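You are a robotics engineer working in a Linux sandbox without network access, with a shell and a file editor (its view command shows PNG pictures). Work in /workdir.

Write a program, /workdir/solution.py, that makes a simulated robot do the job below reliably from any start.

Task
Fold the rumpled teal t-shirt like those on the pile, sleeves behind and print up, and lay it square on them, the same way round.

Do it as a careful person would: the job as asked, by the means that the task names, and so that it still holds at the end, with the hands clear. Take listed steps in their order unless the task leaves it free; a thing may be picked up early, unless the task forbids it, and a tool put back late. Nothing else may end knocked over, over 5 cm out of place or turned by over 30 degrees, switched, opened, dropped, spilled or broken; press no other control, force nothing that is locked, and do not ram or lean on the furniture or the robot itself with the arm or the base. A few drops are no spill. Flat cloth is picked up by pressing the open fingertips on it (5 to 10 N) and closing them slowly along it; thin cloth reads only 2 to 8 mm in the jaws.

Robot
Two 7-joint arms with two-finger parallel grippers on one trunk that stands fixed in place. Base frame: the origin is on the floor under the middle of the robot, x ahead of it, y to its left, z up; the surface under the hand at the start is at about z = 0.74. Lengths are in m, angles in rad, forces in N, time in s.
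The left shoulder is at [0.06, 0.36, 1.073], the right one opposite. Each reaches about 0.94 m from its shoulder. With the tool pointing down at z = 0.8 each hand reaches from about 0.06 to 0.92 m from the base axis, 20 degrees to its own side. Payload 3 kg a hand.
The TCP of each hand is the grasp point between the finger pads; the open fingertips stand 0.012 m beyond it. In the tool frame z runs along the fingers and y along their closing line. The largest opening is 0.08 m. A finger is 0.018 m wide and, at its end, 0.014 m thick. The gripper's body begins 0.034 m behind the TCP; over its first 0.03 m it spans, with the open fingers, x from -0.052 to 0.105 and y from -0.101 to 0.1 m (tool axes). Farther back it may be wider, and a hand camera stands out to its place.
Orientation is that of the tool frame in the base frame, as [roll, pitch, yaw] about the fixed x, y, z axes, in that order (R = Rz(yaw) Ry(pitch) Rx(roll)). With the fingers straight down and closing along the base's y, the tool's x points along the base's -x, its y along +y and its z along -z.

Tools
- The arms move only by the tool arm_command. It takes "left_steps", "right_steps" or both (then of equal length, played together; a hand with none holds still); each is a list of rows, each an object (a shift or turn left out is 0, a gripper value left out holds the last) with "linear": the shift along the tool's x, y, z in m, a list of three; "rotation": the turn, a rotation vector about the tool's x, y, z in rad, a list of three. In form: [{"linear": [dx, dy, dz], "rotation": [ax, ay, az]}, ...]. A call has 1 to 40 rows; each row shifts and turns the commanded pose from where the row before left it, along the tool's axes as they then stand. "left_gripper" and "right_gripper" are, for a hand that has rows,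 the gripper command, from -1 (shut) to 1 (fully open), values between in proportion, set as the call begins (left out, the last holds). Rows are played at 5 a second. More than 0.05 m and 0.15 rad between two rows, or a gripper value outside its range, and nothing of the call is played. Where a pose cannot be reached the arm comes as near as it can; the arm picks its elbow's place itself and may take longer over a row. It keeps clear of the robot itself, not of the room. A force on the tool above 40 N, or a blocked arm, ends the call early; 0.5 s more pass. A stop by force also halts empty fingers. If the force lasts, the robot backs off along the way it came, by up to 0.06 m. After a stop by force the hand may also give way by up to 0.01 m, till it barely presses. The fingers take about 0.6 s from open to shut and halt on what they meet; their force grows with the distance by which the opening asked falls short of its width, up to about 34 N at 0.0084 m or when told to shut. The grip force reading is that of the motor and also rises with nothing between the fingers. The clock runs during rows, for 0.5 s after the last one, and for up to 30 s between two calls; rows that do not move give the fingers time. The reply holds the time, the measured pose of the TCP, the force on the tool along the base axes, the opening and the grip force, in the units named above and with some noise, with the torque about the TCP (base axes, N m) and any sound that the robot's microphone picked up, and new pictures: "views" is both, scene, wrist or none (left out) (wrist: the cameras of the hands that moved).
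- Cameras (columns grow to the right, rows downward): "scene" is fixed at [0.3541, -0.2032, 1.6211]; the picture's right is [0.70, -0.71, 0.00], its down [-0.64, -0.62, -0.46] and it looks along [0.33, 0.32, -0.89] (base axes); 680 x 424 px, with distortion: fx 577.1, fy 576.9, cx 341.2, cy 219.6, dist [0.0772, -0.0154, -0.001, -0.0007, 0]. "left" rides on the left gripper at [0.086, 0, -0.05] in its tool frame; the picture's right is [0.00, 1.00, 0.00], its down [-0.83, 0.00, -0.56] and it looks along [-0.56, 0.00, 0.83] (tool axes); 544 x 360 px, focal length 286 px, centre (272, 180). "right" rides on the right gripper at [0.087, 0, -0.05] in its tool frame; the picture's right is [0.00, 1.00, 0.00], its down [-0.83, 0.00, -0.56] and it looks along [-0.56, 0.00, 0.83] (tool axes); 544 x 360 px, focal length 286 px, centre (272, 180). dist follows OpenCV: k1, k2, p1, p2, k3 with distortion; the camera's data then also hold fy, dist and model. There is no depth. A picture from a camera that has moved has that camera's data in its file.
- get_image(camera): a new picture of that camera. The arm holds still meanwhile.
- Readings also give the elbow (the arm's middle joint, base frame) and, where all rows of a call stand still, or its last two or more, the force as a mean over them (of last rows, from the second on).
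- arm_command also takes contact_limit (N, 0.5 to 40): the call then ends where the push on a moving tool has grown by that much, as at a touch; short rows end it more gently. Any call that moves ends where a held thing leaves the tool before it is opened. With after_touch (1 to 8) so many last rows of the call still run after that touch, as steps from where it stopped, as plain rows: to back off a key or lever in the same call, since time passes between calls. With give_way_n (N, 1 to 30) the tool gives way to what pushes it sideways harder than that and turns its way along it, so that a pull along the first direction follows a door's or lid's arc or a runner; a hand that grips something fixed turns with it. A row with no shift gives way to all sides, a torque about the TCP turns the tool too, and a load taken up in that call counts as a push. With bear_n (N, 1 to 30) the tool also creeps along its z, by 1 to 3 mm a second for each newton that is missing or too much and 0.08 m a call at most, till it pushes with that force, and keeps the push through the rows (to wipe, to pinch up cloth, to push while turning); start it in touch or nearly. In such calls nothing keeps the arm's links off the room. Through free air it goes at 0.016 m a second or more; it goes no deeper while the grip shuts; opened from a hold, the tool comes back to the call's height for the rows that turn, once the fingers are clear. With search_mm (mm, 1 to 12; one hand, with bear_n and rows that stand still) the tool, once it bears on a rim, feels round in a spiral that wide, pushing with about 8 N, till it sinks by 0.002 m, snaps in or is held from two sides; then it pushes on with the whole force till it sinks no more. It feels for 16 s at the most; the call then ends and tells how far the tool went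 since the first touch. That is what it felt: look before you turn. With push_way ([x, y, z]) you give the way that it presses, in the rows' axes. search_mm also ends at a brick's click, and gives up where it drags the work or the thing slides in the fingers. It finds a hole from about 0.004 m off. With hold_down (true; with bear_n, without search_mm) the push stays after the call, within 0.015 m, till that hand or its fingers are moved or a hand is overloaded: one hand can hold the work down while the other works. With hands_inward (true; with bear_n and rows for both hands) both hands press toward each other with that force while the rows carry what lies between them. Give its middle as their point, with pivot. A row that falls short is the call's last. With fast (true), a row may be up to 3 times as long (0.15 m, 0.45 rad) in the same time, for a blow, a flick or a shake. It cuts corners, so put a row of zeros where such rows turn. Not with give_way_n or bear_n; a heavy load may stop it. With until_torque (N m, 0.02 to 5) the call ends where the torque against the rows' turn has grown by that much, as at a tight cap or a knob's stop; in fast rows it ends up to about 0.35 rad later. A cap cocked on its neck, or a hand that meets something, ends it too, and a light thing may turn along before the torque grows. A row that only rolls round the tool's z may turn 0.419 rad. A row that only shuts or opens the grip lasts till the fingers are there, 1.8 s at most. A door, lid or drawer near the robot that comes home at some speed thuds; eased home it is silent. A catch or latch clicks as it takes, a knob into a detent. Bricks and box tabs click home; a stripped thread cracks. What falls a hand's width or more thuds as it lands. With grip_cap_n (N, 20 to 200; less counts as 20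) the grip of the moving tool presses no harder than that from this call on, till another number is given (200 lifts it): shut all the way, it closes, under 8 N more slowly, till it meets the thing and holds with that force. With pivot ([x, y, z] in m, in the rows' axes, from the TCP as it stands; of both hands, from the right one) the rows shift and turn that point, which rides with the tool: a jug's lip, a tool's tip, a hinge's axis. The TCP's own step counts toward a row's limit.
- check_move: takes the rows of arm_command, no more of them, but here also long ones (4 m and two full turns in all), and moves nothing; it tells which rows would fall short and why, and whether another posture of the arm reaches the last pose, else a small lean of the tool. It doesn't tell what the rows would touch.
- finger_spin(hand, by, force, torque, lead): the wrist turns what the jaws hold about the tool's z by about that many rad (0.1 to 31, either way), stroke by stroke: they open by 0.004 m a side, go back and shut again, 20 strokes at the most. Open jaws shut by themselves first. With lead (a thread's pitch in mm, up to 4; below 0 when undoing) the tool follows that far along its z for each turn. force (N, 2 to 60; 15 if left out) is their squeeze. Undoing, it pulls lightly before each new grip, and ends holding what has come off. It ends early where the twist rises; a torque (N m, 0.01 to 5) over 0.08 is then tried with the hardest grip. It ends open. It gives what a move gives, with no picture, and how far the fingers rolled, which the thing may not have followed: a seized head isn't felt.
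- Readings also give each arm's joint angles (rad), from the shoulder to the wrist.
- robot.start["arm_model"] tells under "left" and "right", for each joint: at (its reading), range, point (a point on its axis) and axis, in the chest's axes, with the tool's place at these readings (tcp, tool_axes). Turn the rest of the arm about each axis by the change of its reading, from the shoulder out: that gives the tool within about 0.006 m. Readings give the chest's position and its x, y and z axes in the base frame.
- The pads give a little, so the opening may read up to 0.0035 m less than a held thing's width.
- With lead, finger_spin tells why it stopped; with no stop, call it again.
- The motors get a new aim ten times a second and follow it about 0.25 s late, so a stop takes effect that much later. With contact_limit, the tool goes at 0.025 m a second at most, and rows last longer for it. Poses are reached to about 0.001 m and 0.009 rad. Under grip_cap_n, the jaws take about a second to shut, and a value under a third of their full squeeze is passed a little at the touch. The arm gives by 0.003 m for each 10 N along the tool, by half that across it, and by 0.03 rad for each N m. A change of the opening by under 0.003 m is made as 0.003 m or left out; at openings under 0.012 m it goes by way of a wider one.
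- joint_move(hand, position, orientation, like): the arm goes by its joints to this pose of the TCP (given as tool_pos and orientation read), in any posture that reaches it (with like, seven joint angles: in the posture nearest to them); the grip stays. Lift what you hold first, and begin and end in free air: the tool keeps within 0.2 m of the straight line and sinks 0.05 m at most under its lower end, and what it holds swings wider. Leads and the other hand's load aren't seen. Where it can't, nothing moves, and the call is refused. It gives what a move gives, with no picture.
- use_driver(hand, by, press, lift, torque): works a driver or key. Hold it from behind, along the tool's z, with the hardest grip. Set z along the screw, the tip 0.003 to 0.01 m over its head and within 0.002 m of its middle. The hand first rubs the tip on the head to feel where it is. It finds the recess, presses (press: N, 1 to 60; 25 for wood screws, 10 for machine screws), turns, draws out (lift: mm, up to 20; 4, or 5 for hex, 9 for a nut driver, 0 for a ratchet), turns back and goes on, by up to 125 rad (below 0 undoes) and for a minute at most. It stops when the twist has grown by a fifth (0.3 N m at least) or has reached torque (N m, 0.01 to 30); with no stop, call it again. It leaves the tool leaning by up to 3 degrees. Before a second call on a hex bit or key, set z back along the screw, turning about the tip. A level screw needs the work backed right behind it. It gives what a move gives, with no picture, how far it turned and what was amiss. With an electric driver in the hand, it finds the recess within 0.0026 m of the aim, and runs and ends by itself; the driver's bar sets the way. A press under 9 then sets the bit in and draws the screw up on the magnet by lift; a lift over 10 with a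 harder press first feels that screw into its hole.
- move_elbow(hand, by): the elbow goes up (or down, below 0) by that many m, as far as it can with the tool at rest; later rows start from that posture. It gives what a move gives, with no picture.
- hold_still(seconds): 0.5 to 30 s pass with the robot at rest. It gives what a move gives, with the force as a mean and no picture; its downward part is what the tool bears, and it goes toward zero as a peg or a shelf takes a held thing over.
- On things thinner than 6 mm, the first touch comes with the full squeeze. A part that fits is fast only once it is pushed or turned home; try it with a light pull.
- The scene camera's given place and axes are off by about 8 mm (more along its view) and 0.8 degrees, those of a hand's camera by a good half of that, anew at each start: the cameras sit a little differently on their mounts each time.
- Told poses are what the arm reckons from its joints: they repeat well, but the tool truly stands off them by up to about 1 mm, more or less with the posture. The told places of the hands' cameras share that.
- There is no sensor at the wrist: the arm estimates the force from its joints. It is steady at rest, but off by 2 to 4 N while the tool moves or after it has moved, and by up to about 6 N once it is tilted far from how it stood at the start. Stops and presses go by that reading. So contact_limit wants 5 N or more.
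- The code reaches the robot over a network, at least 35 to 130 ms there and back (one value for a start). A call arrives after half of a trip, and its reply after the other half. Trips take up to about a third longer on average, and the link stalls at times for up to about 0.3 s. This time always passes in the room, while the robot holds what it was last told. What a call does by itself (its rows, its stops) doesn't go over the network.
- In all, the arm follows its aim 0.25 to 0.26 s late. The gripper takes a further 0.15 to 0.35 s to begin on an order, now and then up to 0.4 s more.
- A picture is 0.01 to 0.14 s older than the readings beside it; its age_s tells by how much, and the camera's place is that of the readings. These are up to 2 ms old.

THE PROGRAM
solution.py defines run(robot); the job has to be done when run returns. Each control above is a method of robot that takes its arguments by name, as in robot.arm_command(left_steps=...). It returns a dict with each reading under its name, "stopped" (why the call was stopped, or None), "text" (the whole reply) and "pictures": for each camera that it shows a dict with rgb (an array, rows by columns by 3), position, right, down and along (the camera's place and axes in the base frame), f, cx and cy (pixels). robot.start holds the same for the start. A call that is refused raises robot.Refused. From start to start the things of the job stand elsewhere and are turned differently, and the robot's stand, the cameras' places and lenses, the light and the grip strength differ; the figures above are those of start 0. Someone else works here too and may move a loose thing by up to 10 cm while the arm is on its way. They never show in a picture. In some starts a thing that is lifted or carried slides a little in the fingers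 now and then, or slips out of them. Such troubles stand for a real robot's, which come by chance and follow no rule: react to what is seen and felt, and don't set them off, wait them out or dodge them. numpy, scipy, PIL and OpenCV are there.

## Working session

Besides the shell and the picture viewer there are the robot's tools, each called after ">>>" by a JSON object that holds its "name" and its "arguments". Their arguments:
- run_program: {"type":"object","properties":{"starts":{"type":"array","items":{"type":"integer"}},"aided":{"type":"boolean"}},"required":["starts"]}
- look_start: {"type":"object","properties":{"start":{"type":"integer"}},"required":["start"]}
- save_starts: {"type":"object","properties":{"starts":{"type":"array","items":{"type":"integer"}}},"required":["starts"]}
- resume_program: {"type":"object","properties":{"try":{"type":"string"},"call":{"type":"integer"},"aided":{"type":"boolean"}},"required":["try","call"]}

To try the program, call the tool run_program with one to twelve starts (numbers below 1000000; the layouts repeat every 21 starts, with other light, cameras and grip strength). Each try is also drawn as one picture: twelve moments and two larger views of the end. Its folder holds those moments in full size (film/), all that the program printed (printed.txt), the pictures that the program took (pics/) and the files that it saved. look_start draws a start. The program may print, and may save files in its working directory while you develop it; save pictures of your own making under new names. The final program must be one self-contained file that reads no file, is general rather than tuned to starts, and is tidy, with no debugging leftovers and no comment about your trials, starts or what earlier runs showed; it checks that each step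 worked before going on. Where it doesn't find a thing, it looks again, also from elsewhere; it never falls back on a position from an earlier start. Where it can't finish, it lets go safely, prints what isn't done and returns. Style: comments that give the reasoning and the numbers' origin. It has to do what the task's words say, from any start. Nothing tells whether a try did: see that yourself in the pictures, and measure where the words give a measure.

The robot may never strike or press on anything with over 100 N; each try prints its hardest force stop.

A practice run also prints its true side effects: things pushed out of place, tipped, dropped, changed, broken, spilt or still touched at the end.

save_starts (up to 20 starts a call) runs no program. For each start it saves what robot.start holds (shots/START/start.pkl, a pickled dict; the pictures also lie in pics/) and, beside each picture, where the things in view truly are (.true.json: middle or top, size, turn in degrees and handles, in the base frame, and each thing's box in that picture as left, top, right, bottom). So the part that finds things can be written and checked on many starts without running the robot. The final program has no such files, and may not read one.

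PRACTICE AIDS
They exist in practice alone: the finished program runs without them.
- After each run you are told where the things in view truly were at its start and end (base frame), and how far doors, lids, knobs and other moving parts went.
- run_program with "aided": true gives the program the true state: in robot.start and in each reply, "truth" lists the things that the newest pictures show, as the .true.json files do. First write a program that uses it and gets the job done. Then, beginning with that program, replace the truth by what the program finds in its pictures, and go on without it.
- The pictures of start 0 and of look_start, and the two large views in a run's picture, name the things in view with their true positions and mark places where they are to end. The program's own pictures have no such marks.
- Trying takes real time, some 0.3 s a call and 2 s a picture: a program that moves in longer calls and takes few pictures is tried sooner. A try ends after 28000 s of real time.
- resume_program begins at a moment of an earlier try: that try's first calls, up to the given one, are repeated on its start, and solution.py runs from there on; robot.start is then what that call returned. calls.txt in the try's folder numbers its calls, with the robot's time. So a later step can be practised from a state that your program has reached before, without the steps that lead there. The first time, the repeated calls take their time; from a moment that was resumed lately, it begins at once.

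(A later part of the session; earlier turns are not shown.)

```bash
cd /workdir; python t4.py 5 >/dev/null; grep -v "t=" /tmp/fk/log.txt; python t4.py 0 > /dev/null;  grep -v "t=" /tmp/fk/log.txt; python seq.py 012 0.5 '*spread_l,*halve_l' 0 1 2 3
```

```text
/tmp/fk
   pose [-3.912  0.43  -0.418]
   pose [ 1.257  0.    -0.   ]
   pose [-1.257  0.     0.   ]
span 0.3896 0.49 [0.0, 0.0, 0.0] [0.0, 0.0, 0.0]
fit shaken -1 False False 0.1018
   pose [ 0.371  0.    -0.   ] [ 0.853 -0.     0.   ]
span 0.376 0.396 [0.0, 0.0, 0.0] [0.0, 0.0, 0.0]
fit turned -1 True True 0.1102
   pose [-1.783 -0.     0.   ] [ 0.179 -0.     0.   ]
span 0.357 0.377 [0.0, 0.0, 0.0] [0.0, 0.0, 0.0]
fit tucked -1 True False 0.105
near [-0.097 -0.079] 0.0048
   pose [-1.638  0.    -0.   ] [1.304 0.026 0.096]
strip [0.433 0.184] 0.9128
fault 0.013 [ 0.726 -0.097] [ 0.596 -0.121]
   pose [-3.122  0.2    0.004] [0.42  0.274 0.122]
/tmp/fk
   pose [-1.309  0.026 -0.097]
   pose [ 1.257  0.    -0.   ]
   pose [-1.257  0.     0.   ]
span 0.3879 0.49 [0.0, 0.0, 0.0] [0.0, 0.0, 0.0]
fit shaken -1 False False 0.1018
   pose [ 0.371  0.    -0.   ] [ 0.854 -0.    -0.   ]
span 0.376 0.396 [0.0, 0.0, 0.0] [0.0, 0.0, 0.0]
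fit turned -1 True True 0.1102
   pose [-1.783 -0.    -0.   ] [ 0.179 -0.     0.   ]
span 0.357 0.377 [0.0, 0.0, 0.0] [0.0, 0.0, 0.0]
fit tucked -1 True False 0.105
near [-0.098 -0.079] 0.0048
   pose [-1.638 -0.     0.   ] [ 1.504 -0.     0.   ]
strip [0.433 0.184] 0.9128
fault 0.0 [ 0.676 -0.067] [ 0.546 -0.091]
   pose [-2.922 -0.098 -0.022] [0.22  0.293 0.065]
packet [0.214 0.194] 0.8898
push right [0.   0.14] False [0.0, 0.0, 0.0]
pile False [-0.  0.] -0.1396
fault 0.0 [0.645 0.16 ] [0.491 0.124]
   pose [-2.892 -0.097 -0.025] [0.25  0.291 0.074]
push right [ 0.   -0.14] False [0.0, 0.0, 0.0]
pile False [-0.  0.] -0.1396
```

View /workdir/m.png

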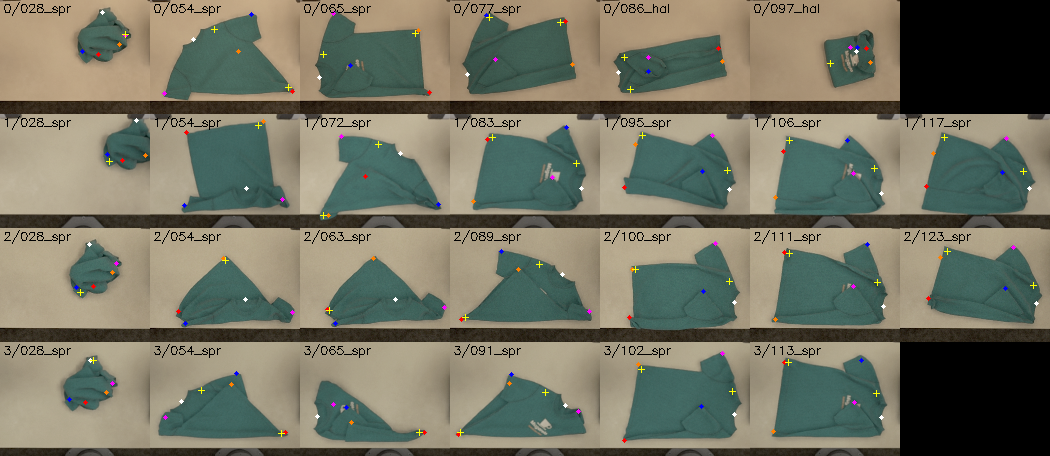

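>>> {"name": "run_program", "arguments": {"starts": [0,1,2,3,4,5,6,7,8,13,16,17], "aided": true}}

```text
start 0: the program ran to its end; ended at 655 s after 254 calls; force stops 0; side effects: crew tee is still touched; picture: runs/017_start0/film.png
truly, at the start (base frame, m): teal t-shirt middle [0.685, -0.023, 0.768], its own corners (two of the hem, then the upper outer ends) [[0.62, -0.014, 0.742], [0.66, -0.096, 0.742], [0.694, -0.119, 0.741], [0.63, 0.053, 0.741]], the middle of its top edge [0.786, -0.03, 0.742], 20% lying open; folded teal t-shirt middle [0.669, -0.326, 0.771], turned -98.0 degrees; folded teal t-shirt middle [0.679, -0.33, 0.75], turned -100.0 degrees
truly, at the end (base frame, m): teal t-shirt middle [0.621, 0.106, 0.77], its own corners (two of the hem, then the upper outer ends) [[0.59, 0.027, 0.768], [0.599, 0.087, 0.838], [0.596, 0.047, 0.749], [0.681, 0.179, 0.741]], the middle of its top edge [0.667, 0.113, 0.741], 17% lying open; folded teal t-shirt middle [0.679, -0.33, 0.75], turned -100.0 degrees; folded teal t-shirt middle [0.669, -0.326, 0.771], turned -98.0 degrees

start 1: the program ran to its end; ended at 621 s after 232 calls; force stops 0; side effects: crew tee is still touched; picture: runs/017_start1/film.png
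truly, at the start (base frame, m): teal t-shirt middle [0.66, -0.145, 0.768], its own corners (two of the hem, then the upper outer ends) [[0.599, -0.121, 0.742], [0.619, -0.211, 0.742], [0.649, -0.239, 0.743], [0.624, -0.059, 0.741]], the middle of its top edge [0.757, -0.175, 0.742], 20% lying open; folded teal t-shirt middle [0.561, -0.347, 0.771], turned -80.0 degrees; folded teal t-shirt middle [0.572, -0.335, 0.75], turned -83.0 degrees
truly, at the end (base frame, m): teal t-shirt middle [0.504, 0.128, 0.746], its own corners (two of the hem, then the upper outer ends) [[0.721, -0.03, 0.743], [0.708, 0.284, 0.746], [0.407, 0.391, 0.752], [0.403, -0.129, 0.758]], the middle of its top edge [0.367, 0.127, 0.722], 83% lying open; folded teal t-shirt middle [0.572, -0.335, 0.75], turned -83.0 degrees; folded teal t-shirt middle [0.561, -0.347, 0.771], turned -80.0 degrees

start 2: the program ran to its end; ended at 542 s after 209 calls; force stops 0; side effects: crew tee is still touched; picture: runs/017_start2/film.png
truly, at the start (base frame, m): teal t-shirt middle [0.665, -0.011, 0.768], its own corners (two of the hem, then the upper outer ends) [[0.6, -0.014, 0.742], [0.655, -0.088, 0.742], [0.692, -0.104, 0.741], [0.597, 0.053, 0.741]], the middle of its top edge [0.767, 0.001, 0.742], 20% lying open; folded teal t-shirt middle [0.662, -0.359, 0.771], turned -98.0 degrees; folded teal t-shirt middle [0.672, -0.363, 0.75], turned -101.0 degrees
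truly, at the end (base frame, m): teal t-shirt middle [0.888, -0.082, 0.947], its own corners (two of the hem, then the upper outer ends) [[0.919, -0.044, 0.742], [0.858, -0.025, 0.762], [0.868, -0.101, 0.96], [0.924, -0.103, 0.87]], the middle of its top edge [0.89, -0.135, 1.092], 10% lying open

start 3: the program ran to its end; ended at 166 s after 69 calls; force stops 0; side effects: crew tee is still touched; picture: runs/017_start3/film.png
truly, at the start (base frame, m): teal t-shirt middle [0.582, 0.087, 0.768], its own corners (two of the hem, then the upper outer ends) [[0.517, 0.097, 0.742], [0.556, 0.014, 0.742], [0.59, -0.009, 0.741], [0.528, 0.163, 0.741]], the middle of its top edge [0.683, 0.079, 0.742], 20% lying open; folded teal t-shirt middle [0.531, -0.257, 0.771], turned -95.0 degrees; folded teal t-shirt middle [0.541, -0.259, 0.75], turned -98.0 degrees
truly, at the end (base frame, m): teal t-shirt middle [0.792, -0.041, 0.847], its own corners (two of the hem, then the upper outer ends) [[0.833, -0.028, 0.848], [0.798, -0.068, 1.101], [0.796, -0.11, 0.771], [0.769, 0.056, 0.748]], the middle of its top edge [0.844, 0.058, 0.757], 14% lying open

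start 4: the program ran to its end; ended at 623 s after 220 calls; force stops 0; side effects: crew pile was pushed out of place; crew tee is still touched; picture: runs/017_start4/film.png
truly, at the start (base frame, m): teal t-shirt middle [0.453, 0.389, 0.768], its own corners (two of the hem, then the upper outer ends) [[0.391, 0.409, 0.742], [0.416, 0.321, 0.742], [0.446, 0.292, 0.741], [0.412, 0.472, 0.741]], the middle of its top edge [0.552, 0.364, 0.742], 20% lying open; folded teal t-shirt middle [0.561, 0.026, 0.771], turned -76.0 degrees; folded teal t-shirt middle [0.572, 0.038, 0.75], turned -79.0 degrees
truly, at the end (base frame, m): teal t-shirt middle [0.597, 0.051, 0.746], its own corners (two of the hem, then the upper outer ends) [[0.515, 0.325, 0.762], [0.697, 0.105, 0.755], [0.518, -0.207, 0.742], [0.795, 0.152, 0.744]], the middle of its top edge [0.687, -0.09, 0.742], 63% lying open; folded teal t-shirt middle [0.61, -0.301, 0.75], turned -79.0 degrees; folded teal t-shirt middle [0.6, -0.312, 0.771], turned -76.0 degrees

start 5: the program ran to its end; ended at 308 s after 117 calls; force stops 0; side effects: crew tee is still touched; picture: runs/017_start5/film.png
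truly, at the start (base frame, m): teal t-shirt middle [0.633, 0.028, 0.768], its own corners (two of the hem, then the upper outer ends) [[0.582, 0.07, 0.742], [0.573, -0.021, 0.742], [0.59, -0.059, 0.741], [0.626, 0.121, 0.741]], the middle of its top edge [0.716, -0.031, 0.742], 20% lying open; folded teal t-shirt middle [0.678, -0.285, 0.771], turned -98.0 degrees; folded teal t-shirt middle [0.688, -0.289, 0.75], turned -100.0 degrees
truly, at the end (base frame, m): teal t-shirt middle [0.921, -0.166, 0.854], its own corners (two of the hem, then the upper outer ends) [[0.914, -0.18, 1.058], [0.878, -0.192, 0.951], [0.939, -0.169, 0.741], [1.003, -0.151, 0.77]], the middle of its top edge [0.857, -0.127, 0.76], 12% lying open; folded teal t-shirt middle [0.678, -0.285, 0.771], turned -98.0 degrees

start 6: the program ran to its end; ended at 250 s after 99 calls; force stops 0; side effects: none; picture: runs/017_start6/film.png
truly, at the start (base frame, m): teal t-shirt middle [0.517, 0.002, 0.768], its own corners (two of the hem, then the upper outer ends) [[0.458, 0.031, 0.742], [0.47, -0.06, 0.742], [0.495, -0.092, 0.741], [0.489, 0.091, 0.741]], the middle of its top edge [0.611, -0.037, 0.742], 21% lying open; folded teal t-shirt middle [0.516, -0.425, 0.771], turned -108.0 degrees; folded teal t-shirt middle [0.525, -0.424, 0.75], turned -110.0 degrees
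truly, at the end (base frame, m): teal t-shirt middle [0.454, 0.141, 0.748], its own corners (two of the hem, then the upper outer ends) [[0.528, -0.081, 0.75], [0.452, -0.067, 0.753], [0.478, 0.227, 0.745], [0.402, 0.224, 0.776]], the middle of its top edge [0.467, 0.336, 0.742], 49% lying open; folded teal t-shirt middle [0.516, -0.425, 0.771], turned -108.0 degrees; folded teal t-shirt middle [0.525, -0.424, 0.75], turned -110.0 degrees

start 7: the program ran to its end; ended at 623 s after 230 calls; force stops 0; side effects: none; picture: runs/017_start7/film.png
truly, at the start (base frame, m): teal t-shirt middle [0.584, -0.029, 0.768], its own corners (two of the hem, then the upper outer ends) [[0.534, 0.013, 0.742], [0.524, -0.078, 0.742], [0.54, -0.115, 0.741], [0.578, 0.064, 0.741]], the middle of its top edge [0.666, -0.089, 0.742], 21% lying open; folded teal t-shirt middle [0.634, -0.34, 0.771], turned -120.0 degrees; folded teal t-shirt middle [0.643, -0.337, 0.75], turned -122.0 degrees
truly, at the end (base frame, m): teal t-shirt middle [0.496, 0.12, 0.746], its own corners (two of the hem, then the upper outer ends) [[0.419, 0.393, 0.755], [0.492, 0.203, 0.749], [0.4, -0.129, 0.761], [0.713, 0.227, 0.744]], the middle of its top edge [0.619, -0.015, 0.742], 73% lying open; folded teal t-shirt middle [0.634, -0.34, 0.771], turned -120.0 degrees; folded teal t-shirt middle [0.643, -0.337, 0.75], turned -122.0 degrees

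start 8: the program ran to its end; ended at 657 s after 242 calls; force stops 0; side effects: crew pile was pushed out of place; crew tee is still touched; picture: runs/017_start8/film.png
truly, at the start (base frame, m): teal t-shirt middle [0.571, 0.121, 0.768], its own corners (two of the hem, then the upper outer ends) [[0.506, 0.114, 0.742], [0.565, 0.044, 0.742], [0.604, 0.03, 0.741], [0.5, 0.181, 0.741]], the middle of its top edge [0.672, 0.139, 0.742], 20% lying open; folded teal t-shirt middle [0.589, -0.179, 0.771], turned -70.0 degrees; folded teal t-shirt middle [0.598, -0.17, 0.75], turned -73.0 degrees
truly, at the end (base frame, m): teal t-shirt middle [0.524, 0.141, 0.769], its own corners (two of the hem, then the upper outer ends) [[0.564, 0.103, 0.762], [0.391, 0.054, 0.742], [0.533, 0.123, 0.741], [0.52, 0.126, 0.826]], the middle of its top edge [0.58, 0.21, 0.751], 23% lying open; folded teal t-shirt middle [0.607, -0.241, 0.75], turned -73.0 degrees; folded teal t-shirt middle [0.599, -0.25, 0.771], turned -70.0 degrees

start 13: the program ran to its end; ended at 642 s after 237 calls; force stops 0; side effects: crew tee is still touched; picture: runs/017_start13/film.png
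truly, at the start (base frame, m): teal t-shirt middle [0.421, 0.004, 0.768], its own corners (two of the hem, then the upper outer ends) [[0.365, 0.038, 0.742], [0.369, -0.053, 0.742], [0.391, -0.088, 0.741], [0.401, 0.095, 0.741]], the middle of its top edge [0.511, -0.043, 0.742], 20% lying open; folded teal t-shirt middle [0.466, -0.256, 0.771], turned -62.0 degrees; folded teal t-shirt middle [0.472, -0.251, 0.75], turned -65.0 degrees
truly, at the end (base frame, m): teal t-shirt middle [0.462, 0.15, 0.748], its own corners (two of the hem, then the upper outer ends) [[0.402, -0.08, 0.753], [0.444, 0.149, 0.753], [0.39, 0.403, 0.747], [0.665, 0.03, 0.748]], the middle of its top edge [0.575, 0.265, 0.747], 65% lying open; folded teal t-shirt middle [0.472, -0.251, 0.75], turned -65.0 degrees; folded teal t-shirt middle [0.466, -0.256, 0.771], turned -62.0 degrees

start 16: the program ran to its end; ended at 635 s after 217 calls; force stops 0; side effects: crew tee is still touched; picture: runs/017_start16/film.png
truly, at the start (base frame, m): teal t-shirt middle [0.699, -0.096, 0.768], its own corners (two of the hem, then the upper outer ends) [[0.634, -0.085, 0.742], [0.673, -0.169, 0.742], [0.706, -0.192, 0.741], [0.645, -0.019, 0.741]], the middle of its top edge [0.8, -0.105, 0.742], 21% lying open; folded teal t-shirt middle [0.71, -0.412, 0.771], turned -92.0 degrees; folded teal t-shirt middle [0.72, -0.411, 0.75], turned -95.0 degrees
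truly, at the end (base frame, m): teal t-shirt middle [0.601, 0.078, 0.747], its own corners (two of the hem, then the upper outer ends) [[0.686, -0.15, 0.745], [0.575, -0.135, 0.749], [0.598, 0.164, 0.748], [0.802, 0.15, 0.745]], the middle of its top edge [0.591, 0.267, 0.742], 63% lying open; folded teal t-shirt middle [0.72, -0.411, 0.75], turned -95.0 degrees; folded teal t-shirt middle [0.71, -0.412, 0.771], turned -92.0 degrees

start 17: the program ran to its end; ended at 675 s after 253 calls; force stops 0; side effects: none; picture: runs/017_start17/film.png
truly, at the start (base frame, m): teal t-shirt middle [0.57, -0.16, 0.768], its own corners (two of the hem, then the upper outer ends) [[0.505, -0.151, 0.742], [0.545, -0.233, 0.742], [0.579, -0.256, 0.741], [0.515, -0.084, 0.741]], the middle of its top edge [0.672, -0.167, 0.742], 21% lying open; folded teal t-shirt middle [0.595, -0.428, 0.771], turned -74.0 degrees; folded teal t-shirt middle [0.605, -0.416, 0.75], turned -77.0 degrees
truly, at the end (base frame, m): teal t-shirt middle [0.456, 0.173, 0.747], its own corners (two of the hem, then the upper outer ends) [[0.569, 0.081, 0.747], [0.381, -0.076, 0.757], [0.617, 0.092, 0.741], [0.469, 0.39, 0.741]], the middle of its top edge [0.501, 0.323, 0.742], 50% lying open; folded teal t-shirt middle [0.605, -0.416, 0.75], turned -77.0 degrees; folded teal t-shirt middle [0.595, -0.428, 0.771], turned -74.0 degrees
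```

```bash
cd /workdir; for s in 0 1 2 3 4 5 6 7 8 13 16 17; do echo "=== $s"; grep -v "t=\|pose\|^cal\|^span\|^/work" runs/017_start$s/log.txt | cut -c1-150 | sed 's/STAGE/>/' | tr '\n' '|' | cut -c1-2300; echo; done
```

```text
=== 0
edge 0.434 bench [0.469 0.098] home [ 0.668 -0.325] -0.1164|> shaken|> shaken|fit shaken -1 False False 0.0908|> turned|fit turned -1 True True 0.1139|> tucked|fit tucked -1 True False 0.1032|near [-0.063 -0.097] 0.0043|SETBACK tucked the fingers missed the cloth|> tucked|fit tucked -1 True False 0.1025|near [-0.067 -0.094] 0.0063|> shaken|fit shaken 1 False True 0.0894|SETBACK shaken the cloth slipped from the right hand|> heap|> shaken|fit shaken 1 False False 0.0841|> shaken|> shaken|> shaken|fit shaken -1 False True 0.095|> tucked|fit tucked -1 False False 0.104|SETBACK tucked the cloth slipped from the left hand|Traceback (most recent call last):|  File "solution.py", line 1055, in fold_and_stack|    self.stage, self.misses = self.step(), 0|                              ~~~~~~~~~^^|  File "solution.py", line 1017, in step|    return self.step_from_laid(mask, area(ink) > 0.0002)|           ~~~~~~~~~~~~~~~~~~~^^^^^^^^^^^^^^^^^^^^^^^^^^|  File "solution.py", line 1047, in step_from_laid|    return self.shake_out("left")|           ~~~~~~~~~~~~~~^^^^^^^^|  File "solution.py", line 770, in shake_out|    self.lay(0.49, self.bench[0])|    ~~~~~~~~^^^^^^^^^^^^^^^^^^^^^|  File "solution.py", line 761, in lay|    arms.move(arms.through([pair(far, TABLE + drop + 0.02, span), pair(far - 0.08, TABLE + drop - 0.06, span),|    ~~~~~~~~~^^^^^^^^^^^^^^^^^^^^^^^^^^^^^^^^^^^^^^^^^^^^^^^^^^^^^^^^^^^^^^^^^^^^^^^^^^^^^^^^^^^^^^^^^^^^^^^^^|                            pair(0.08, TABLE + 0.07, span), pair(0, LOW, span)]))|                            ^^^^^^^^^^^^^^^^^^^^^^^^^^^^^^^^^^^^^^^^^^^^^^^^^^^^^|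  File "solution.py", line 463, in move|    stopped = self.command(**arguments, **limits)|  File "solution.py", line 439, in command|    raise Setback(f"the cloth slipped from the {hand} hand")|<run_path>.Setback: the cloth slipped from the left hand||During handling of the above exception, another exception occurred:||Traceback (most recent call last):|  File "solution.py", line 1105, in run|    job.fold_and_stack();snap(job)|    ~~~~~~~~~~~~~~~~~~^^|  File "solution.py", line 1061, in fold_and_stack|    self.put_down()|    ~~~~~~~~~~~~~^^|  File "solution.py", line 996, in put_down|    arms.release([hand], opening=0.06, rise=0.04)|    ~~~~~~~~~~~~^^^^^^^^^^^^^^^^^^^^^^^^^^^^^^^^^

=== 1
edge 0.382 bench [0.417 0.126] home [ 0.556 -0.346] 0.1627|> shaken|fit shaken -1 False True 0.0892|> tucked|fit tucked -1 True False 0.1|near [-0.081 -0.069] 0.0116|> strip|strip [0.428 0.174] 0.871|fault 0.0 [ 0.577 -0.097] [ 0.441 -0.107]|> packet|packet [0.212 0.172] 0.9109|fault 0.0 [0.563 0.128] [0.431 0.124]|SETBACK packet an arm fell short of its goal|> heap|> heap|> shaken|> shaken|fit shaken 1 False False 0.0986|> shaken|> heap|Traceback (most recent call last):|  File "solution.py", line 1105, in run|    job.fold_and_stack();snap(job)|    ~~~~~~~~~~~~~~~~~~^^|  File "solution.py", line 1055, in fold_and_stack|    self.stage, self.misses = self.step(), 0|                              ~~~~~~~~~^^|  File "solution.py", line 1016, in step|    return self.step_from_heap(mask)|           ~~~~~~~~~~~~~~~~~~~^^^^^^|  File "solution.py", line 1027, in step_from_heap|    return self.shake_out(holder)|           ~~~~~~~~~~~~~~^^^^^^^^|  File "solution.py", line 771, in shake_out|    self.arms.release(HANDS)|    ~~~~~~~~~~~~~~~~~^^^^^^^|  File "solution.py", line 502, in release|    self.set_jaws(hands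, opening)|    ~~~~~~~~~~~~~^^^^^^^^^^^^^^^^|  File "solution.py", line 480, in set_jaws|    self.command(**arguments)|    ~~~~~~~~~~~~^^^^^^^^^^^^^|  File "solution.py", line 435, in command|    self.reading = self.robot.arm_command(**arguments)|                   ~~~~~~~~~~~~~~~~~~~~~~^^^^^^^^^^^^^|  File "solution.py", line 1074, in arm_command|    if s.t>s.cap and not s.job.arms.holding and s.job.stage in ('heap','shaken'): raise RuntimeError('cap')|                                                                                  ^^^^^^^^^^^^^^^^^^^^^^^^^|RuntimeError: cap||

=== 2
edge 0.43 bench [0.465 0.1  ] home [ 0.663 -0.36 ] -0.1434|> shaken|fit shaken 1 False False 0.0656|> shaken|fit shaken 1 False True 0.0857|SETBACK shaken the fingers missed the shirt's trailing end|> heap|> shaken|> shaken|fit shaken -1 False False 0.0928|> turned|fit turned -1 False True 0.109|> tucked|fit tucked -1 True False 0.1096|near [-0.104 -0.093] 0.0065|> strip|strip [0.437 0.188] 0.8857|fault 0.0 [ 0.609 -0.103] [ 0.482 -0.105]|> heap|SETBACK heap the cloth slipped from the left hand|Traceback (most recent call last):|  File "solution.py", line 1055, in fold_and_stack|    self.stage, self.misses = self.step(), 0|                              ~~~~~~~~~^^|  File "solution.py", line 1016, in step|    return self.step_from_heap(mask)|           ~~~~~~~~~~~~~~~~~~~^^^^^^|  File "solution.py", line 1027, in step_from_heap|    return self.shake_out(holder)|           ~~~~~~~~~~~~~~^^^^^^^^|  File "solution.py", line 770, in shake_out|    self.lay(0.49, self.bench[0])|    ~~~~~~~~^^^^^^^^^^^^^^^^^^^^^|  File "solution.py", line 757, in lay|    arms.move([{hand: arms.shifted(hand, at(SIDE[hand] * (span - apart) / 2 * line.aside, 0)) for hand in HANDS}],|    ~~~~~~~~~^^^^^^^^^^^^^^^^^^^^^^^^^^^^^^^^^^^^^^^^^^^^^^^^^^^^^^^^^^^^^^^^^^^^^^^^^^^^^^^^^^^^^^^^^^^^^^^^^^^^^|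              ^^^^^^^^^^^^^^^^^^^^^^^^^^^^|  File "solution.py", line 463, in move|    stopped = self.command(**arguments, **limits)|  File "solution.py", line 439, in command|    raise Setback(f"the cloth slipped from the {hand} hand")|<run_path>.Setback: the cloth slipped from the left hand||During handling of the above exception, another exception occurred:||Traceback (most recent call last):|  File "solution.py", line 1105, in run|    job.fold_and_stack();snap(job)|    ~~~~~~~~~~~~~~~~~~^^|  File "solution.py", line 1061, in fold_and_stack|    self.put_down()|    ~~~~~~~~~~~~~^^|  File "solution.py", line 992, in put_down|    arms.move([{OTHER[hand]: arms.shifted(OTHER[hand], [0, 0.1 * SIDE[OTHER[hand]], 0.08])},|    ~~~~~~~~~^^^^^^^^^^^^^^^^^^^^^^^^^^^^^^^^^^^^^^^^^^^^^^^^^^^^^^^^^^^^^^^^^^^^^^^^^^^^^^^|               {OTHER[hand]: parked(OTHER[hand])}])|               ^^^^^^^^^^^^^^^^^^^^^^^^^^^^^^^^^^^^|  File "solution.py", line 471, in move|    raise Setback("an arm fell short of its goa

=== 3
edge 0.334 bench [0.39  0.139] home [ 0.527 -0.258] -0.0831|> shaken|SETBACK shaken the cloth slipped from the left hand|Traceback (most recent call last):|  File "solution.py", line 1055, in fold_and_stack|    self.stage, self.misses = self.step(), 0|                              ~~~~~~~~~^^|  File "solution.py", line 1017, in step|    return self.step_from_laid(mask, area(ink) > 0.0002)|           ~~~~~~~~~~~~~~~~~~~^^^^^^^^^^^^^^^^^^^^^^^^^^|  File "solution.py", line 1036, in step_from_laid|    return self.shake_out(holder) if holder else "heap"|           ~~~~~~~~~~~~~~^^^^^^^^|  File "solution.py", line 770, in shake_out|    self.lay(0.49, self.bench[0])|    ~~~~~~~~^^^^^^^^^^^^^^^^^^^^^|  File "solution.py", line 757, in lay|    arms.move([{hand: arms.shifted(hand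, at(SIDE[hand] * (span - apart) / 2 * line.aside, 0)) for hand in HANDS}],|    ~~~~~~~~~^^^^^^^^^^^^^^^^^^^^^^^^^^^^^^^^^^^^^^^^^^^^^^^^^^^^^^^^^^^^^^^^^^^^^^^^^^^^^^^^^^^^^^^^^^^^^^^^^^^^^|              ^^^^^^^^^^^^^^^^^^^^^^^^^^^^|  File "solution.py", line 463, in move|    stopped = self.command(**arguments, **limits)|  File "solution.py", line 439, in command|    raise Setback(f"the cloth slipped from the {hand} hand")|<run_path>.Setback: the cloth slipped from the left hand||During handling of the above exception, another exception occurred:||Traceback (most recent call last):|  File "solution.py", line 1105, in run|    job.fold_and_stack();snap(job)|    ~~~~~~~~~~~~~~~~~~^^|  File "solution.py", line 1061, in fold_and_stack|    self.put_down()|    ~~~~~~~~~~~~~^^|  File "solution.py", line 992, in put_down|    arms.move([{OTHER[hand]: arms.shifted(OTHER[hand], [0, 0.1 * SIDE[OTHER[hand]], 0.08])},|    ~~~~~~~~~^^^^^^^^^^^^^^^^^^^^^^^^^^^^^^^^^^^^^^^^^^^^^^^^^^^^^^^^^^^^^^^^^^^^^^^^^^^^^^^|               {OTHER[hand]: parked(OTHER[hand])}])|               ^^^^^^^^^^^^^^^^^^^^^^^^^^^^^^^^^^^^|  File "solution.py", line 471, in move|    raise Setback("an arm fell short of its goal")|<run_path>.Setback: an arm fell short of its goal||

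=== 4
edge 0.484 bench [0.519 0.065] home [0.557 0.027] 0.2439|push right [ 0.    -0.346] False [-0.1, 1.7, 0.8]|pile True [0.038 0.006] 0.2512|> heap|> shaken|> shaken|> shaken|fit shaken 1 False False 0.1049|> shaken|> shaken|> shaken|fit shaken -1 False False 0.0905|> turned|fit turned -1 False True 0.1041|> tucked|fit tucked -1 True False 0.109|near [-0.097 -0.095] 0.0045|> strip|strip [0.445 0.181] 0.9029|fault 0.0124 [ 0.672 -0.136] [ 0.538 -0.133]|SETBACK strip the cloth is out of reach|> heap|Traceback (most recent call last):|  File "solution.py", line 1105, in run|    job.fold_and_stack();snap(job)|    ~~~~~~~~~~~~~~~~~~^^|  File "solution.py", line 1055, in fold_and_stack|    self.stage, self.misses = self.step(), 0|                              ~~~~~~~~~^^|  File "solution.py", line 1016, in step|    return self.step_from_heap(mask)|           ~~~~~~~~~~~~~~~~~~~^^^^^^|  File "solution.py", line 1027, in step_from_heap|    return self.shake_out(holder)|           ~~~~~~~~~~~~~~^^^^^^^^|  File "solution.py", line 771, in shake_out|    self.arms.release(HANDS)|    ~~~~~~~~~~~~~~~~~^^^^^^^|  File "solution.py", line 502, in release|    self.set_jaws(hands, opening)|    ~~~~~~~~~~~~~^^^^^^^^^^^^^^^^|  File "solution.py", line 480, in set_jaws|    self.command(**arguments)|    ~~~~~~~~~~~~^^^^^^^^^^^^^|  File "solution.py", line 435, in command|    self.reading = self.robot.arm_command(**arguments)|                   ~~~~~~~~~~~~~~~~~~~~~~^^^^^^^^^^^^^|  File "solution.py", line 1074, in arm_command|    if s.t>s.cap and not s.job.arms.holding and s.job.stage in ('heap','shaken'): raise RuntimeError('cap')|                                                                                  ^^^^^^^^^^^^^^^^^^^^^^^^^|RuntimeError: cap||

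=== 5
edge 0.482 bench [0.517 0.067] home [ 0.674 -0.285] -0.1377|SETBACK heap the cloth slipped from the right hand|> heap|> shaken|> shaken|SETBACK shaken the cloth slipped from the left hand|Traceback (most recent call last):|  File "solution.py", line 1055, in fold_and_stack|    self.stage, self.misses = self.step(), 0|                              ~~~~~~~~~^^|  File "solution.py", line 1017, in step|    return self.step_from_laid(mask, area(ink) > 0.0002)|           ~~~~~~~~~~~~~~~~~~~^^^^^^^^^^^^^^^^^^^^^^^^^^|  File "solution.py", line 1036, in step_from_laid|    return self.shake_out(holder) if holder else "heap"|           ~~~~~~~~~~~~~~^^^^^^^^|  File "solution.py", line 770, in shake_out|    self.lay(0.49, self.bench[0])|    ~~~~~~~~^^^^^^^^^^^^^^^^^^^^^|  File "solution.py", line 757, in lay|    arms.move([{hand: arms.shifted(hand, at(SIDE[hand] * (span - apart) / 2 * line.aside, 0)) for hand in HANDS}],|    ~~~~~~~~~^^^^^^^^^^^^^^^^^^^^^^^^^^^^^^^^^^^^^^^^^^^^^^^^^^^^^^^^^^^^^^^^^^^^^^^^^^^^^^^^^^^^^^^^^^^^^^^^^^^^^|              ^^^^^^^^^^^^^^^^^^^^^^^^^^^^|  File "solution.py", line 463, in move|    stopped = self.command(**arguments, **limits)|  File "solution.py", line 439, in command|    raise Setback(f"the cloth slipped from the {hand} hand")|<run_path>.Setback: the cloth slipped from the left hand||During handling of the above exception, another exception occurred:||Traceback (most recent call last):|  File "solution.py", line 1105, in run|    job.fold_and_stack();snap(job)|    ~~~~~~~~~~~~~~~~~~^^|  File "solution.py", line 1061, in fold_and_stack|    self.put_down()|    ~~~~~~~~~~~~~^^|  File "solution.py", line 992, in put_down|    arms.move([{OTHER[hand]: arms.shifted(OTHER[hand], [0, 0.1 * SIDE[OTHER[hand]], 0.08])},|    ~~~~~~~~~^^^^^^^^^^^^^^^^^^^^^^^^^^^^^^^^^^^^^^^^^^^^^^^^^^^^^^^^^^^^^^^^^^^^^^^^^^^^^^^|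               {OTHER[hand]: parked(OTHER[hand])}])|               ^^^^^^^^^^^^^^^^^^^^^^^^^^^^^^^^^^^^|  File "solution.py", line 471, in move|    raise Setback("an arm fell short of its goal")|<run_path>.Setback: an arm fell short of its goal||

=== 6
edge 0.286 bench [0.39  0.139] home [ 0.513 -0.423] -0.2899|> shaken|fit shaken -1 False False 0.0685|> turned|fit turned -1 True False 0.117|> turned|fit turned -1 True True 0.1144|> tucked|fit tucked -1 True False 0.1063|near [-0.071 -0.097] 0.0029|> strip|strip [0.448 0.177] 0.8973|fault 0.0 [ 0.545 -0.073] [ 0.404 -0.068]|SETBACK strip an arm fell short of its goal|Traceback (most recent call last):|  File "solution.py", line 1055, in fold_and_stack|    self.stage, self.misses = self.step(), 0|                              ~~~~~~~~~^^|  File "solution.py", line 1014, in step|    return self.fold_in_half(mask)|           ~~~~~~~~~~~~~~~~~^^^^^^|  File "solution.py", line 856, in fold_in_half|    self.pinch_end(end_corners(mask, strip, 0.011 + 0.004 * self.misses), strip.heading, 0.03)|    ~~~~~~~~~~~~~~^^^^^^^^^^^^^^^^^^^^^^^^^^^^^^^^^^^^^^^^^^^^^^^^^^^^^^^^^^^^^^^^^^^^^^^^^^^^|  File "solution.py", line 845, in pinch_end|    arms.pinch(wishes, swing=0.2, opening=opening, flips=[0])|    ~~~~~~~~~~^^^^^^^^^^^^^^^^^^^^^^^^^^^^^^^^^^^^^^^^^^^^^^^|  File "solution.py", line 1093, in pinch|    try: return _pinch(s,wishes,*a,**k)|                ~~~~~~^^^^^^^^^^^^^^^^^|  File "solution.py", line 490, in pinch|    ~~~~~~~~~^^^^^^^^^^^^^^^^^^^^^^^^^^^^^^^^^^^^^^^^^^^^^^^^^^^^^^^^^^^^^^^^^^^^^^^|               for above in (clear, 0.022, 0.009, 0.003, 0)], jaws=opening, touching=True)|               ^^^^^^^^^^^^^^^^^^^^^^^^^^^^^^^^^^^^^^^^^^^^^^^^^^^^^^^^^^^^^^^^^^^^^^^^^^^|  File "solution.py", line 471, in move|    raise Setback("an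 arm fell short of its goal")|<run_path>.Setback: an arm fell short of its goal||During handling of the above exception, another exception occurred:||Traceback (most recent call last):|  File "solution.py", line 1105, in run|    job.fold_and_stack();snap(job)|    ~~~~~~~~~~~~~~~~~~^^|  File "solution.py", line 1061, in fold_and_stack|    self.put_down()|    ~~~~~~~~~~~~~^^|  File "solution.py", line 998, in put_down|    arms.move([{hand: arms.shifted(hand, [0, 0, max(0.01, 0.9 - arms.place(hand)[2])]) for hand in HANDS}])|    ~~~~~~~~~^^^^^^^^^^^^^^^^^^^^^^^^^^^^^^^^^^^^^^^^^^^^^^^^^^^^^^^^^^^^^^^^^^^^^^^^^^^^^^^^^^^^^^^^^^^^^^|  File "solution.py", line 471, in move|    raise Setback("an arm fell short of its goal")|<run_path>.Setback:

=== 7
edge 0.384 bench [0.419 0.125] home [ 0.632 -0.337] -0.501|> shaken|fit shaken -1 False False 0.093|> turned|fit turned -1 True True 0.1215|> tucked|fit tucked -1 False False 0.1065|> shaken|> shaken|> shaken|> shaken|fit shaken -1 False True 0.0985|> tucked|fit tucked -1 False False 0.0978|> shaken|fit shaken -1 False False 0.0765|> turned|> shaken|> shaken|fit shaken 1 False True 0.1088|Traceback (most recent call last):|  File "solution.py", line 1105, in run|    job.fold_and_stack();snap(job)|    ~~~~~~~~~~~~~~~~~~^^|  File "solution.py", line 1055, in fold_and_stack|    self.stage, self.misses = self.step(), 0|                              ~~~~~~~~~^^|  File "solution.py", line 1017, in step|    return self.step_from_laid(mask, area(ink) > 0.0002)|           ~~~~~~~~~~~~~~~~~~~^^^^^^^^^^^^^^^^^^^^^^^^^^|  File "solution.py", line 1045, in step_from_laid|    self.pinch_alone("left", neck.world((0.387 - 0.005 * self.misses, 0.15)),|    ~~~~~~~~~~~~~~~~^^^^^^^^^^^^^^^^^^^^^^^^^^^^^^^^^^^^^^^^^^^^^^^^^^^^^^^^^|                     angle(neck.along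 + 0.37 * neck.aside))|                     ^^^^^^^^^^^^^^^^^^^^^^^^^^^^^^^^^^^^^^|  File "solution.py", line 710, in pinch_alone|    self.arms.pinch({hand: (point, heading)}, swing=0.8, clear=0.1)|    ~~~~~~~~~~~~~~~^^^^^^^^^^^^^^^^^^^^^^^^^^^^^^^^^^^^^^^^^^^^^^^^|  File "solution.py", line 1093, in pinch|    try: return _pinch(s,wishes,*a,**k)|                ~~~~~~^^^^^^^^^^^^^^^^^|  File "solution.py", line 490, in pinch|    ~~~~~~~~~^^^^^^^^^^^^^^^^^^^^^^^^^^^^^^^^^^^^^^^^^^^^^^^^^^^^^^^^^^^^^^^^^^^^^^^|               for above in (clear, 0.022, 0.009, 0.003, 0)], jaws=opening, touching=True)|               ^^^^^^^^^^^^^^^^^^^^^^^^^^^^^^^^^^^^^^^^^^^^^^^^^^^^^^^^^^^^^^^^^^^^^^^^^^^|  File "solution.py", line 463, in move|    stopped = self.command(**arguments, **limits)|  File "solution.py", line 435, in command|    self.reading = self.robot.arm_command(**arguments)|                   ~~~~~~~~~~~~~~~~~~~~~~^^^^^^^^^^^^^|  File "solution.py", line 1074, in arm_command|    if s.t>s.cap and not s.job.arms.holding and s.job.stage in ('heap','shaken'): raise RuntimeError('cap')|                                                                                  ^^^^^^^^^^^^^^^^^^^^^^^^^|RuntimeError: cap||

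=== 8
edge 0.334 bench [0.39  0.139] home [ 0.586 -0.179] 0.3527|push right [ 0.    -0.069] False [-1.8, 0.9, 0.0]|pile True [0.01 0.  ] 0.3542|> heap|> shaken|fit shaken -1 False True 0.1065|> tucked|fit tucked -1 False False 0.0977|> shaken|> shaken|> shaken|> shaken|fit shaken -1 False True 0.119|> shaken|> shaken|fit shaken -1 False False 0.0813|> turned|fit turned 1 False False 0.1012|SETBACK turned the cloth slipped from the right hand|> heap|SETBACK heap the cloth slipped from the left hand|Traceback (most recent call last):|  File "solution.py", line 1055, in fold_and_stack|    self.stage, self.misses = self.step(), 0|                              ~~~~~~~~~^^|  File "solution.py", line 1016, in step|    return self.step_from_heap(mask)|           ~~~~~~~~~~~~~~~~~~~^^^^^^|  File "solution.py", line 1027, in step_from_heap|    return self.shake_out(holder)|           ~~~~~~~~~~~~~~^^^^^^^^|  File "solution.py", line 770, in shake_out|    self.lay(0.49, self.bench[0])|    ~~~~~~~~^^^^^^^^^^^^^^^^^^^^^|  File "solution.py", line 755, in lay|    arms.move(arms.through([{hand: at(arms.place(hand), rise) for hand in HANDS}])|    ~~~~~~~~~^^^^^^^^^^^^^^^^^^^^^^^^^^^^^^^^^^^^^^^^^^^^^^^^^^^^^^^^^^^^^^^^^^^^^|              + arms.through([pair(far - 0.03, TABLE + drop + 0.05, apart)], turn + line.heading))|              ^^^^^^^^^^^^^^^^^^^^^^^^^^^^^^^^^^^^^^^^^^^^^^^^^^^^^^^^^^^^^^^^^^^^^^^^^^^^^^^^^^^^|  File "solution.py", line 463, in move|    stopped = self.command(**arguments, **limits)|  File "solution.py", line 439, in command|    raise Setback(f"the cloth slipped from the {hand} hand")|<run_path>.Setback: the cloth slipped from the left hand||During handling of the above exception, another exception occurred:||Traceback (most recent call last):|  File "solution.py",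 line 1105, in run|    job.fold_and_stack();snap(job)|    ~~~~~~~~~~~~~~~~~~^^|  File "solution.py", line 1061, in fold_and_stack|    self.put_down()|    ~~~~~~~~~~~~~^^|  File "solution.py", line 996, in put_down|    arms.release([hand], opening=0.06, rise=0.04)|    ~~~~~~~~~~~~^^^^^^^^^^^^^^^^^^^^^^^^^^^^^^^^^|  File "solution.py", line 502, in release|    self.set_jaws(hands, opening)|    ~~~~~~~~~~~~~^^^^^^^^^^^^^^^^|  File "solution.py", line 480, in set_jaws|    self.command(**arguments)|    

=== 13
edge 0.232 bench [0.39  0.139] home [ 0.46  -0.255] 0.4978|> shaken|> shaken|> shaken|> shaken|fit shaken -1 False False 0.1022|> turned|fit turned -1 False True 0.1099|> tucked|SETBACK tucked the fingers missed the cloth|> tucked|SETBACK tucked the fingers missed the cloth|> tucked|SETBACK tucked the fingers missed the cloth|> heap|> shaken|> shaken|> shaken|Traceback (most recent call last):|  File "solution.py", line 1105, in run|    job.fold_and_stack();snap(job)|    ~~~~~~~~~~~~~~~~~~^^|  File "solution.py", line 1055, in fold_and_stack|    self.stage, self.misses = self.step(), 0|                              ~~~~~~~~~^^|  File "solution.py", line 1017, in step|    return self.step_from_laid(mask, area(ink) > 0.0002)|           ~~~~~~~~~~~~~~~~~~~^^^^^^^^^^^^^^^^^^^^^^^^^^|  File "solution.py", line 1036, in step_from_laid|    return self.shake_out(holder) if holder else "heap"|           ~~~~~~~~~~~~~~^^^^^^^^|  File "solution.py", line 771, in shake_out|    self.arms.release(HANDS)|    ~~~~~~~~~~~~~~~~~^^^^^^^|  File "solution.py", line 502, in release|    self.set_jaws(hands, opening)|    ~~~~~~~~~~~~~^^^^^^^^^^^^^^^^|  File "solution.py", line 480, in set_jaws|    self.command(**arguments)|    ~~~~~~~~~~~~^^^^^^^^^^^^^|  File "solution.py", line 435, in command|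    self.reading = self.robot.arm_command(**arguments)|                   ~~~~~~~~~~~~~~~~~~~~~~^^^^^^^^^^^^^|  File "solution.py", line 1074, in arm_command|    if s.t>s.cap and not s.job.arms.holding and s.job.stage in ('heap','shaken'): raise RuntimeError('cap')|                                                                                  ^^^^^^^^^^^^^^^^^^^^^^^^^|RuntimeError: cap||

=== 16
edge 0.482 bench [0.517 0.067] home [ 0.706 -0.413] -0.0272|> shaken|fit shaken 1 False True 0.0918|> shaken|> shaken|fit shaken -1 False False 0.0866|> turned|fit turned -1 True True 0.1146|> tucked|fit tucked -1 True False 0.1023|near [-0.086 -0.092] 0.0047|> strip|strip [0.443 0.189] 0.8827|fault 0.0186 [ 0.688 -0.135] [ 0.537 -0.127]|SETBACK strip the cloth is out of reach|> heap|> shaken|> shaken|> shaken|> shaken|fit shaken -1 False True 0.0838|Traceback (most recent call last):|  File "solution.py", line 1105, in run|    job.fold_and_stack();snap(job)|    ~~~~~~~~~~~~~~~~~~^^|  File "solution.py", line 1055, in fold_and_stack|    self.stage, self.misses = self.step(), 0|                              ~~~~~~~~~^^|  File "solution.py", line 1017, in step|    return self.step_from_laid(mask, area(ink) > 0.0002)|           ~~~~~~~~~~~~~~~~~~~^^^^^^^^^^^^^^^^^^^^^^^^^^|  File "solution.py", line 1049, in step_from_laid|    return self.turn_over(mask, neck, shirt, tuck=print_up)|           ~~~~~~~~~~~~~~^^^^^^^^^^^^^^^^^^^^^^^^^^^^^^^^^^|  File "solution.py", line 795, in turn_over|    arms.release(HANDS)|    ~~~~~~~~~~~~^^^^^^^|  File "solution.py", line 502, in release|    self.set_jaws(hands, opening)|    ~~~~~~~~~~~~~^^^^^^^^^^^^^^^^|  File "solution.py", line 480, in set_jaws|    self.command(**arguments)|    ~~~~~~~~~~~~^^^^^^^^^^^^^|  File "solution.py", line 435, in command|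    self.reading = self.robot.arm_command(**arguments)|                   ~~~~~~~~~~~~~~~~~~~~~~^^^^^^^^^^^^^|  File "solution.py", line 1074, in arm_command|    if s.t>s.cap and not s.job.arms.holding and s.job.stage in ('heap','shaken'): raise RuntimeError('cap')|                                                                                  ^^^^^^^^^^^^^^^^^^^^^^^^^|RuntimeError: cap||

=== 17
edge 0.334 bench [0.39  0.139] home [ 0.592 -0.429] 0.2751|> shaken|> shaken|fit shaken -1 False True 0.1008|> tucked|fit tucked -1 True False 0.111|near [-0.09  -0.113] 0.0068|> shaken|fit shaken -1 False True 0.0865|> tucked|fit tucked -1 False False 0.1007|SETBACK tucked the fingers missed the cloth|> tucked|fit tucked -1 False False 0.0997|> shaken|fit shaken -1 False False 0.0816|> turned|> shaken|fit shaken 1 False False 0.0788|> shaken|> shaken|> shaken|fit shaken -1 True True 0.1255|> tucked|fit tucked -1 True False 0.1052|near [-0.059 -0.104] 0.0048|> shaken|Traceback (most recent call last):|  File "solution.py", line 1105, in run|    job.fold_and_stack();snap(job)|    ~~~~~~~~~~~~~~~~~~^^|  File "solution.py", line 1055, in fold_and_stack|    self.stage, self.misses = self.step(), 0|                              ~~~~~~~~~^^|  File "solution.py", line 1007, in step|    seen = self.look(TABLE + (0.01 if self.stage == "packet" else 0.003))|  File "solution.py", line 676, in look|    arms.move([views], jaws=0.08)|    ~~~~~~~~~^^^^^^^^^^^^^^^^^^^^|  File "solution.py", line 463, in move|    stopped = self.command(**arguments, **limits)|  File "solution.py", line 435, in command|    self.reading = self.robot.arm_command(**arguments)|                   ~~~~~~~~~~~~~~~~~~~~~~^^^^^^^^^^^^^|  File "solution.py", line 1074, in arm_command|    if s.t>s.cap and not s.job.arms.holding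 and s.job.stage in ('heap','shaken'): raise RuntimeError('cap')|                                                                                  ^^^^^^^^^^^^^^^^^^^^^^^^^|RuntimeError: cap||
```

```bash
cd /workdir; python seq.py 017 0.5 '*heap_l,*shaken_l,*turned_l,*tucked_l,*strip_l,*packet_l' 0 1 2 3 4 5
```

```text
(no output)
```

View /workdir/m.png

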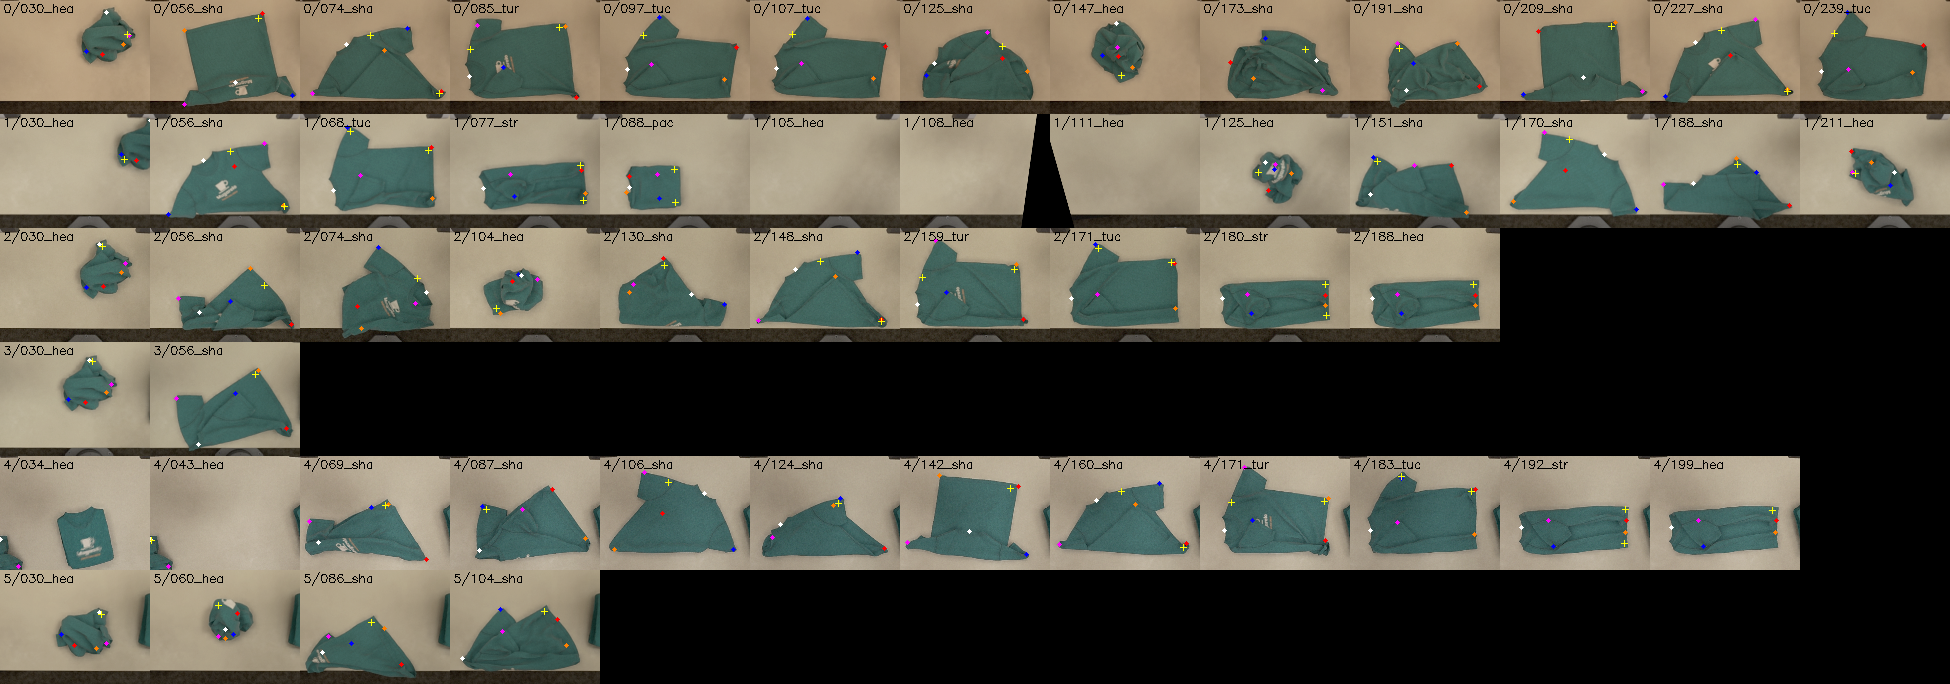

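```bash
cd /workdir; python seq.py 017 0.5 '*heap_l,*shaken_l,*turned_l,*tucked_l,*strip_l,*packet_l' 6 7 8 13 16 17; cat > lg.sh <<'EOF'
#!/bin/bash
# lg.sh RUN starts... : compact summary
r=$1; shift
for s in "$@"; do echo "=== $s: $(sed '/^Traceback/,$d' runs/${r}_start$s/log.txt | grep -v "t=\|pose\|^cal\|^span\|^/work\|^fit\|^edge" | cut -c1-110 | sed 's/STAGE />/;s/SETBACK/!!/' | tr '\n' '|') $(tail -n 2 runs/${r}_start$s/log.txt | tr '\n' ' ' | cut -c1-100)"; done
EOF
chmod +x lg.sh
```

```text
(no output)
```

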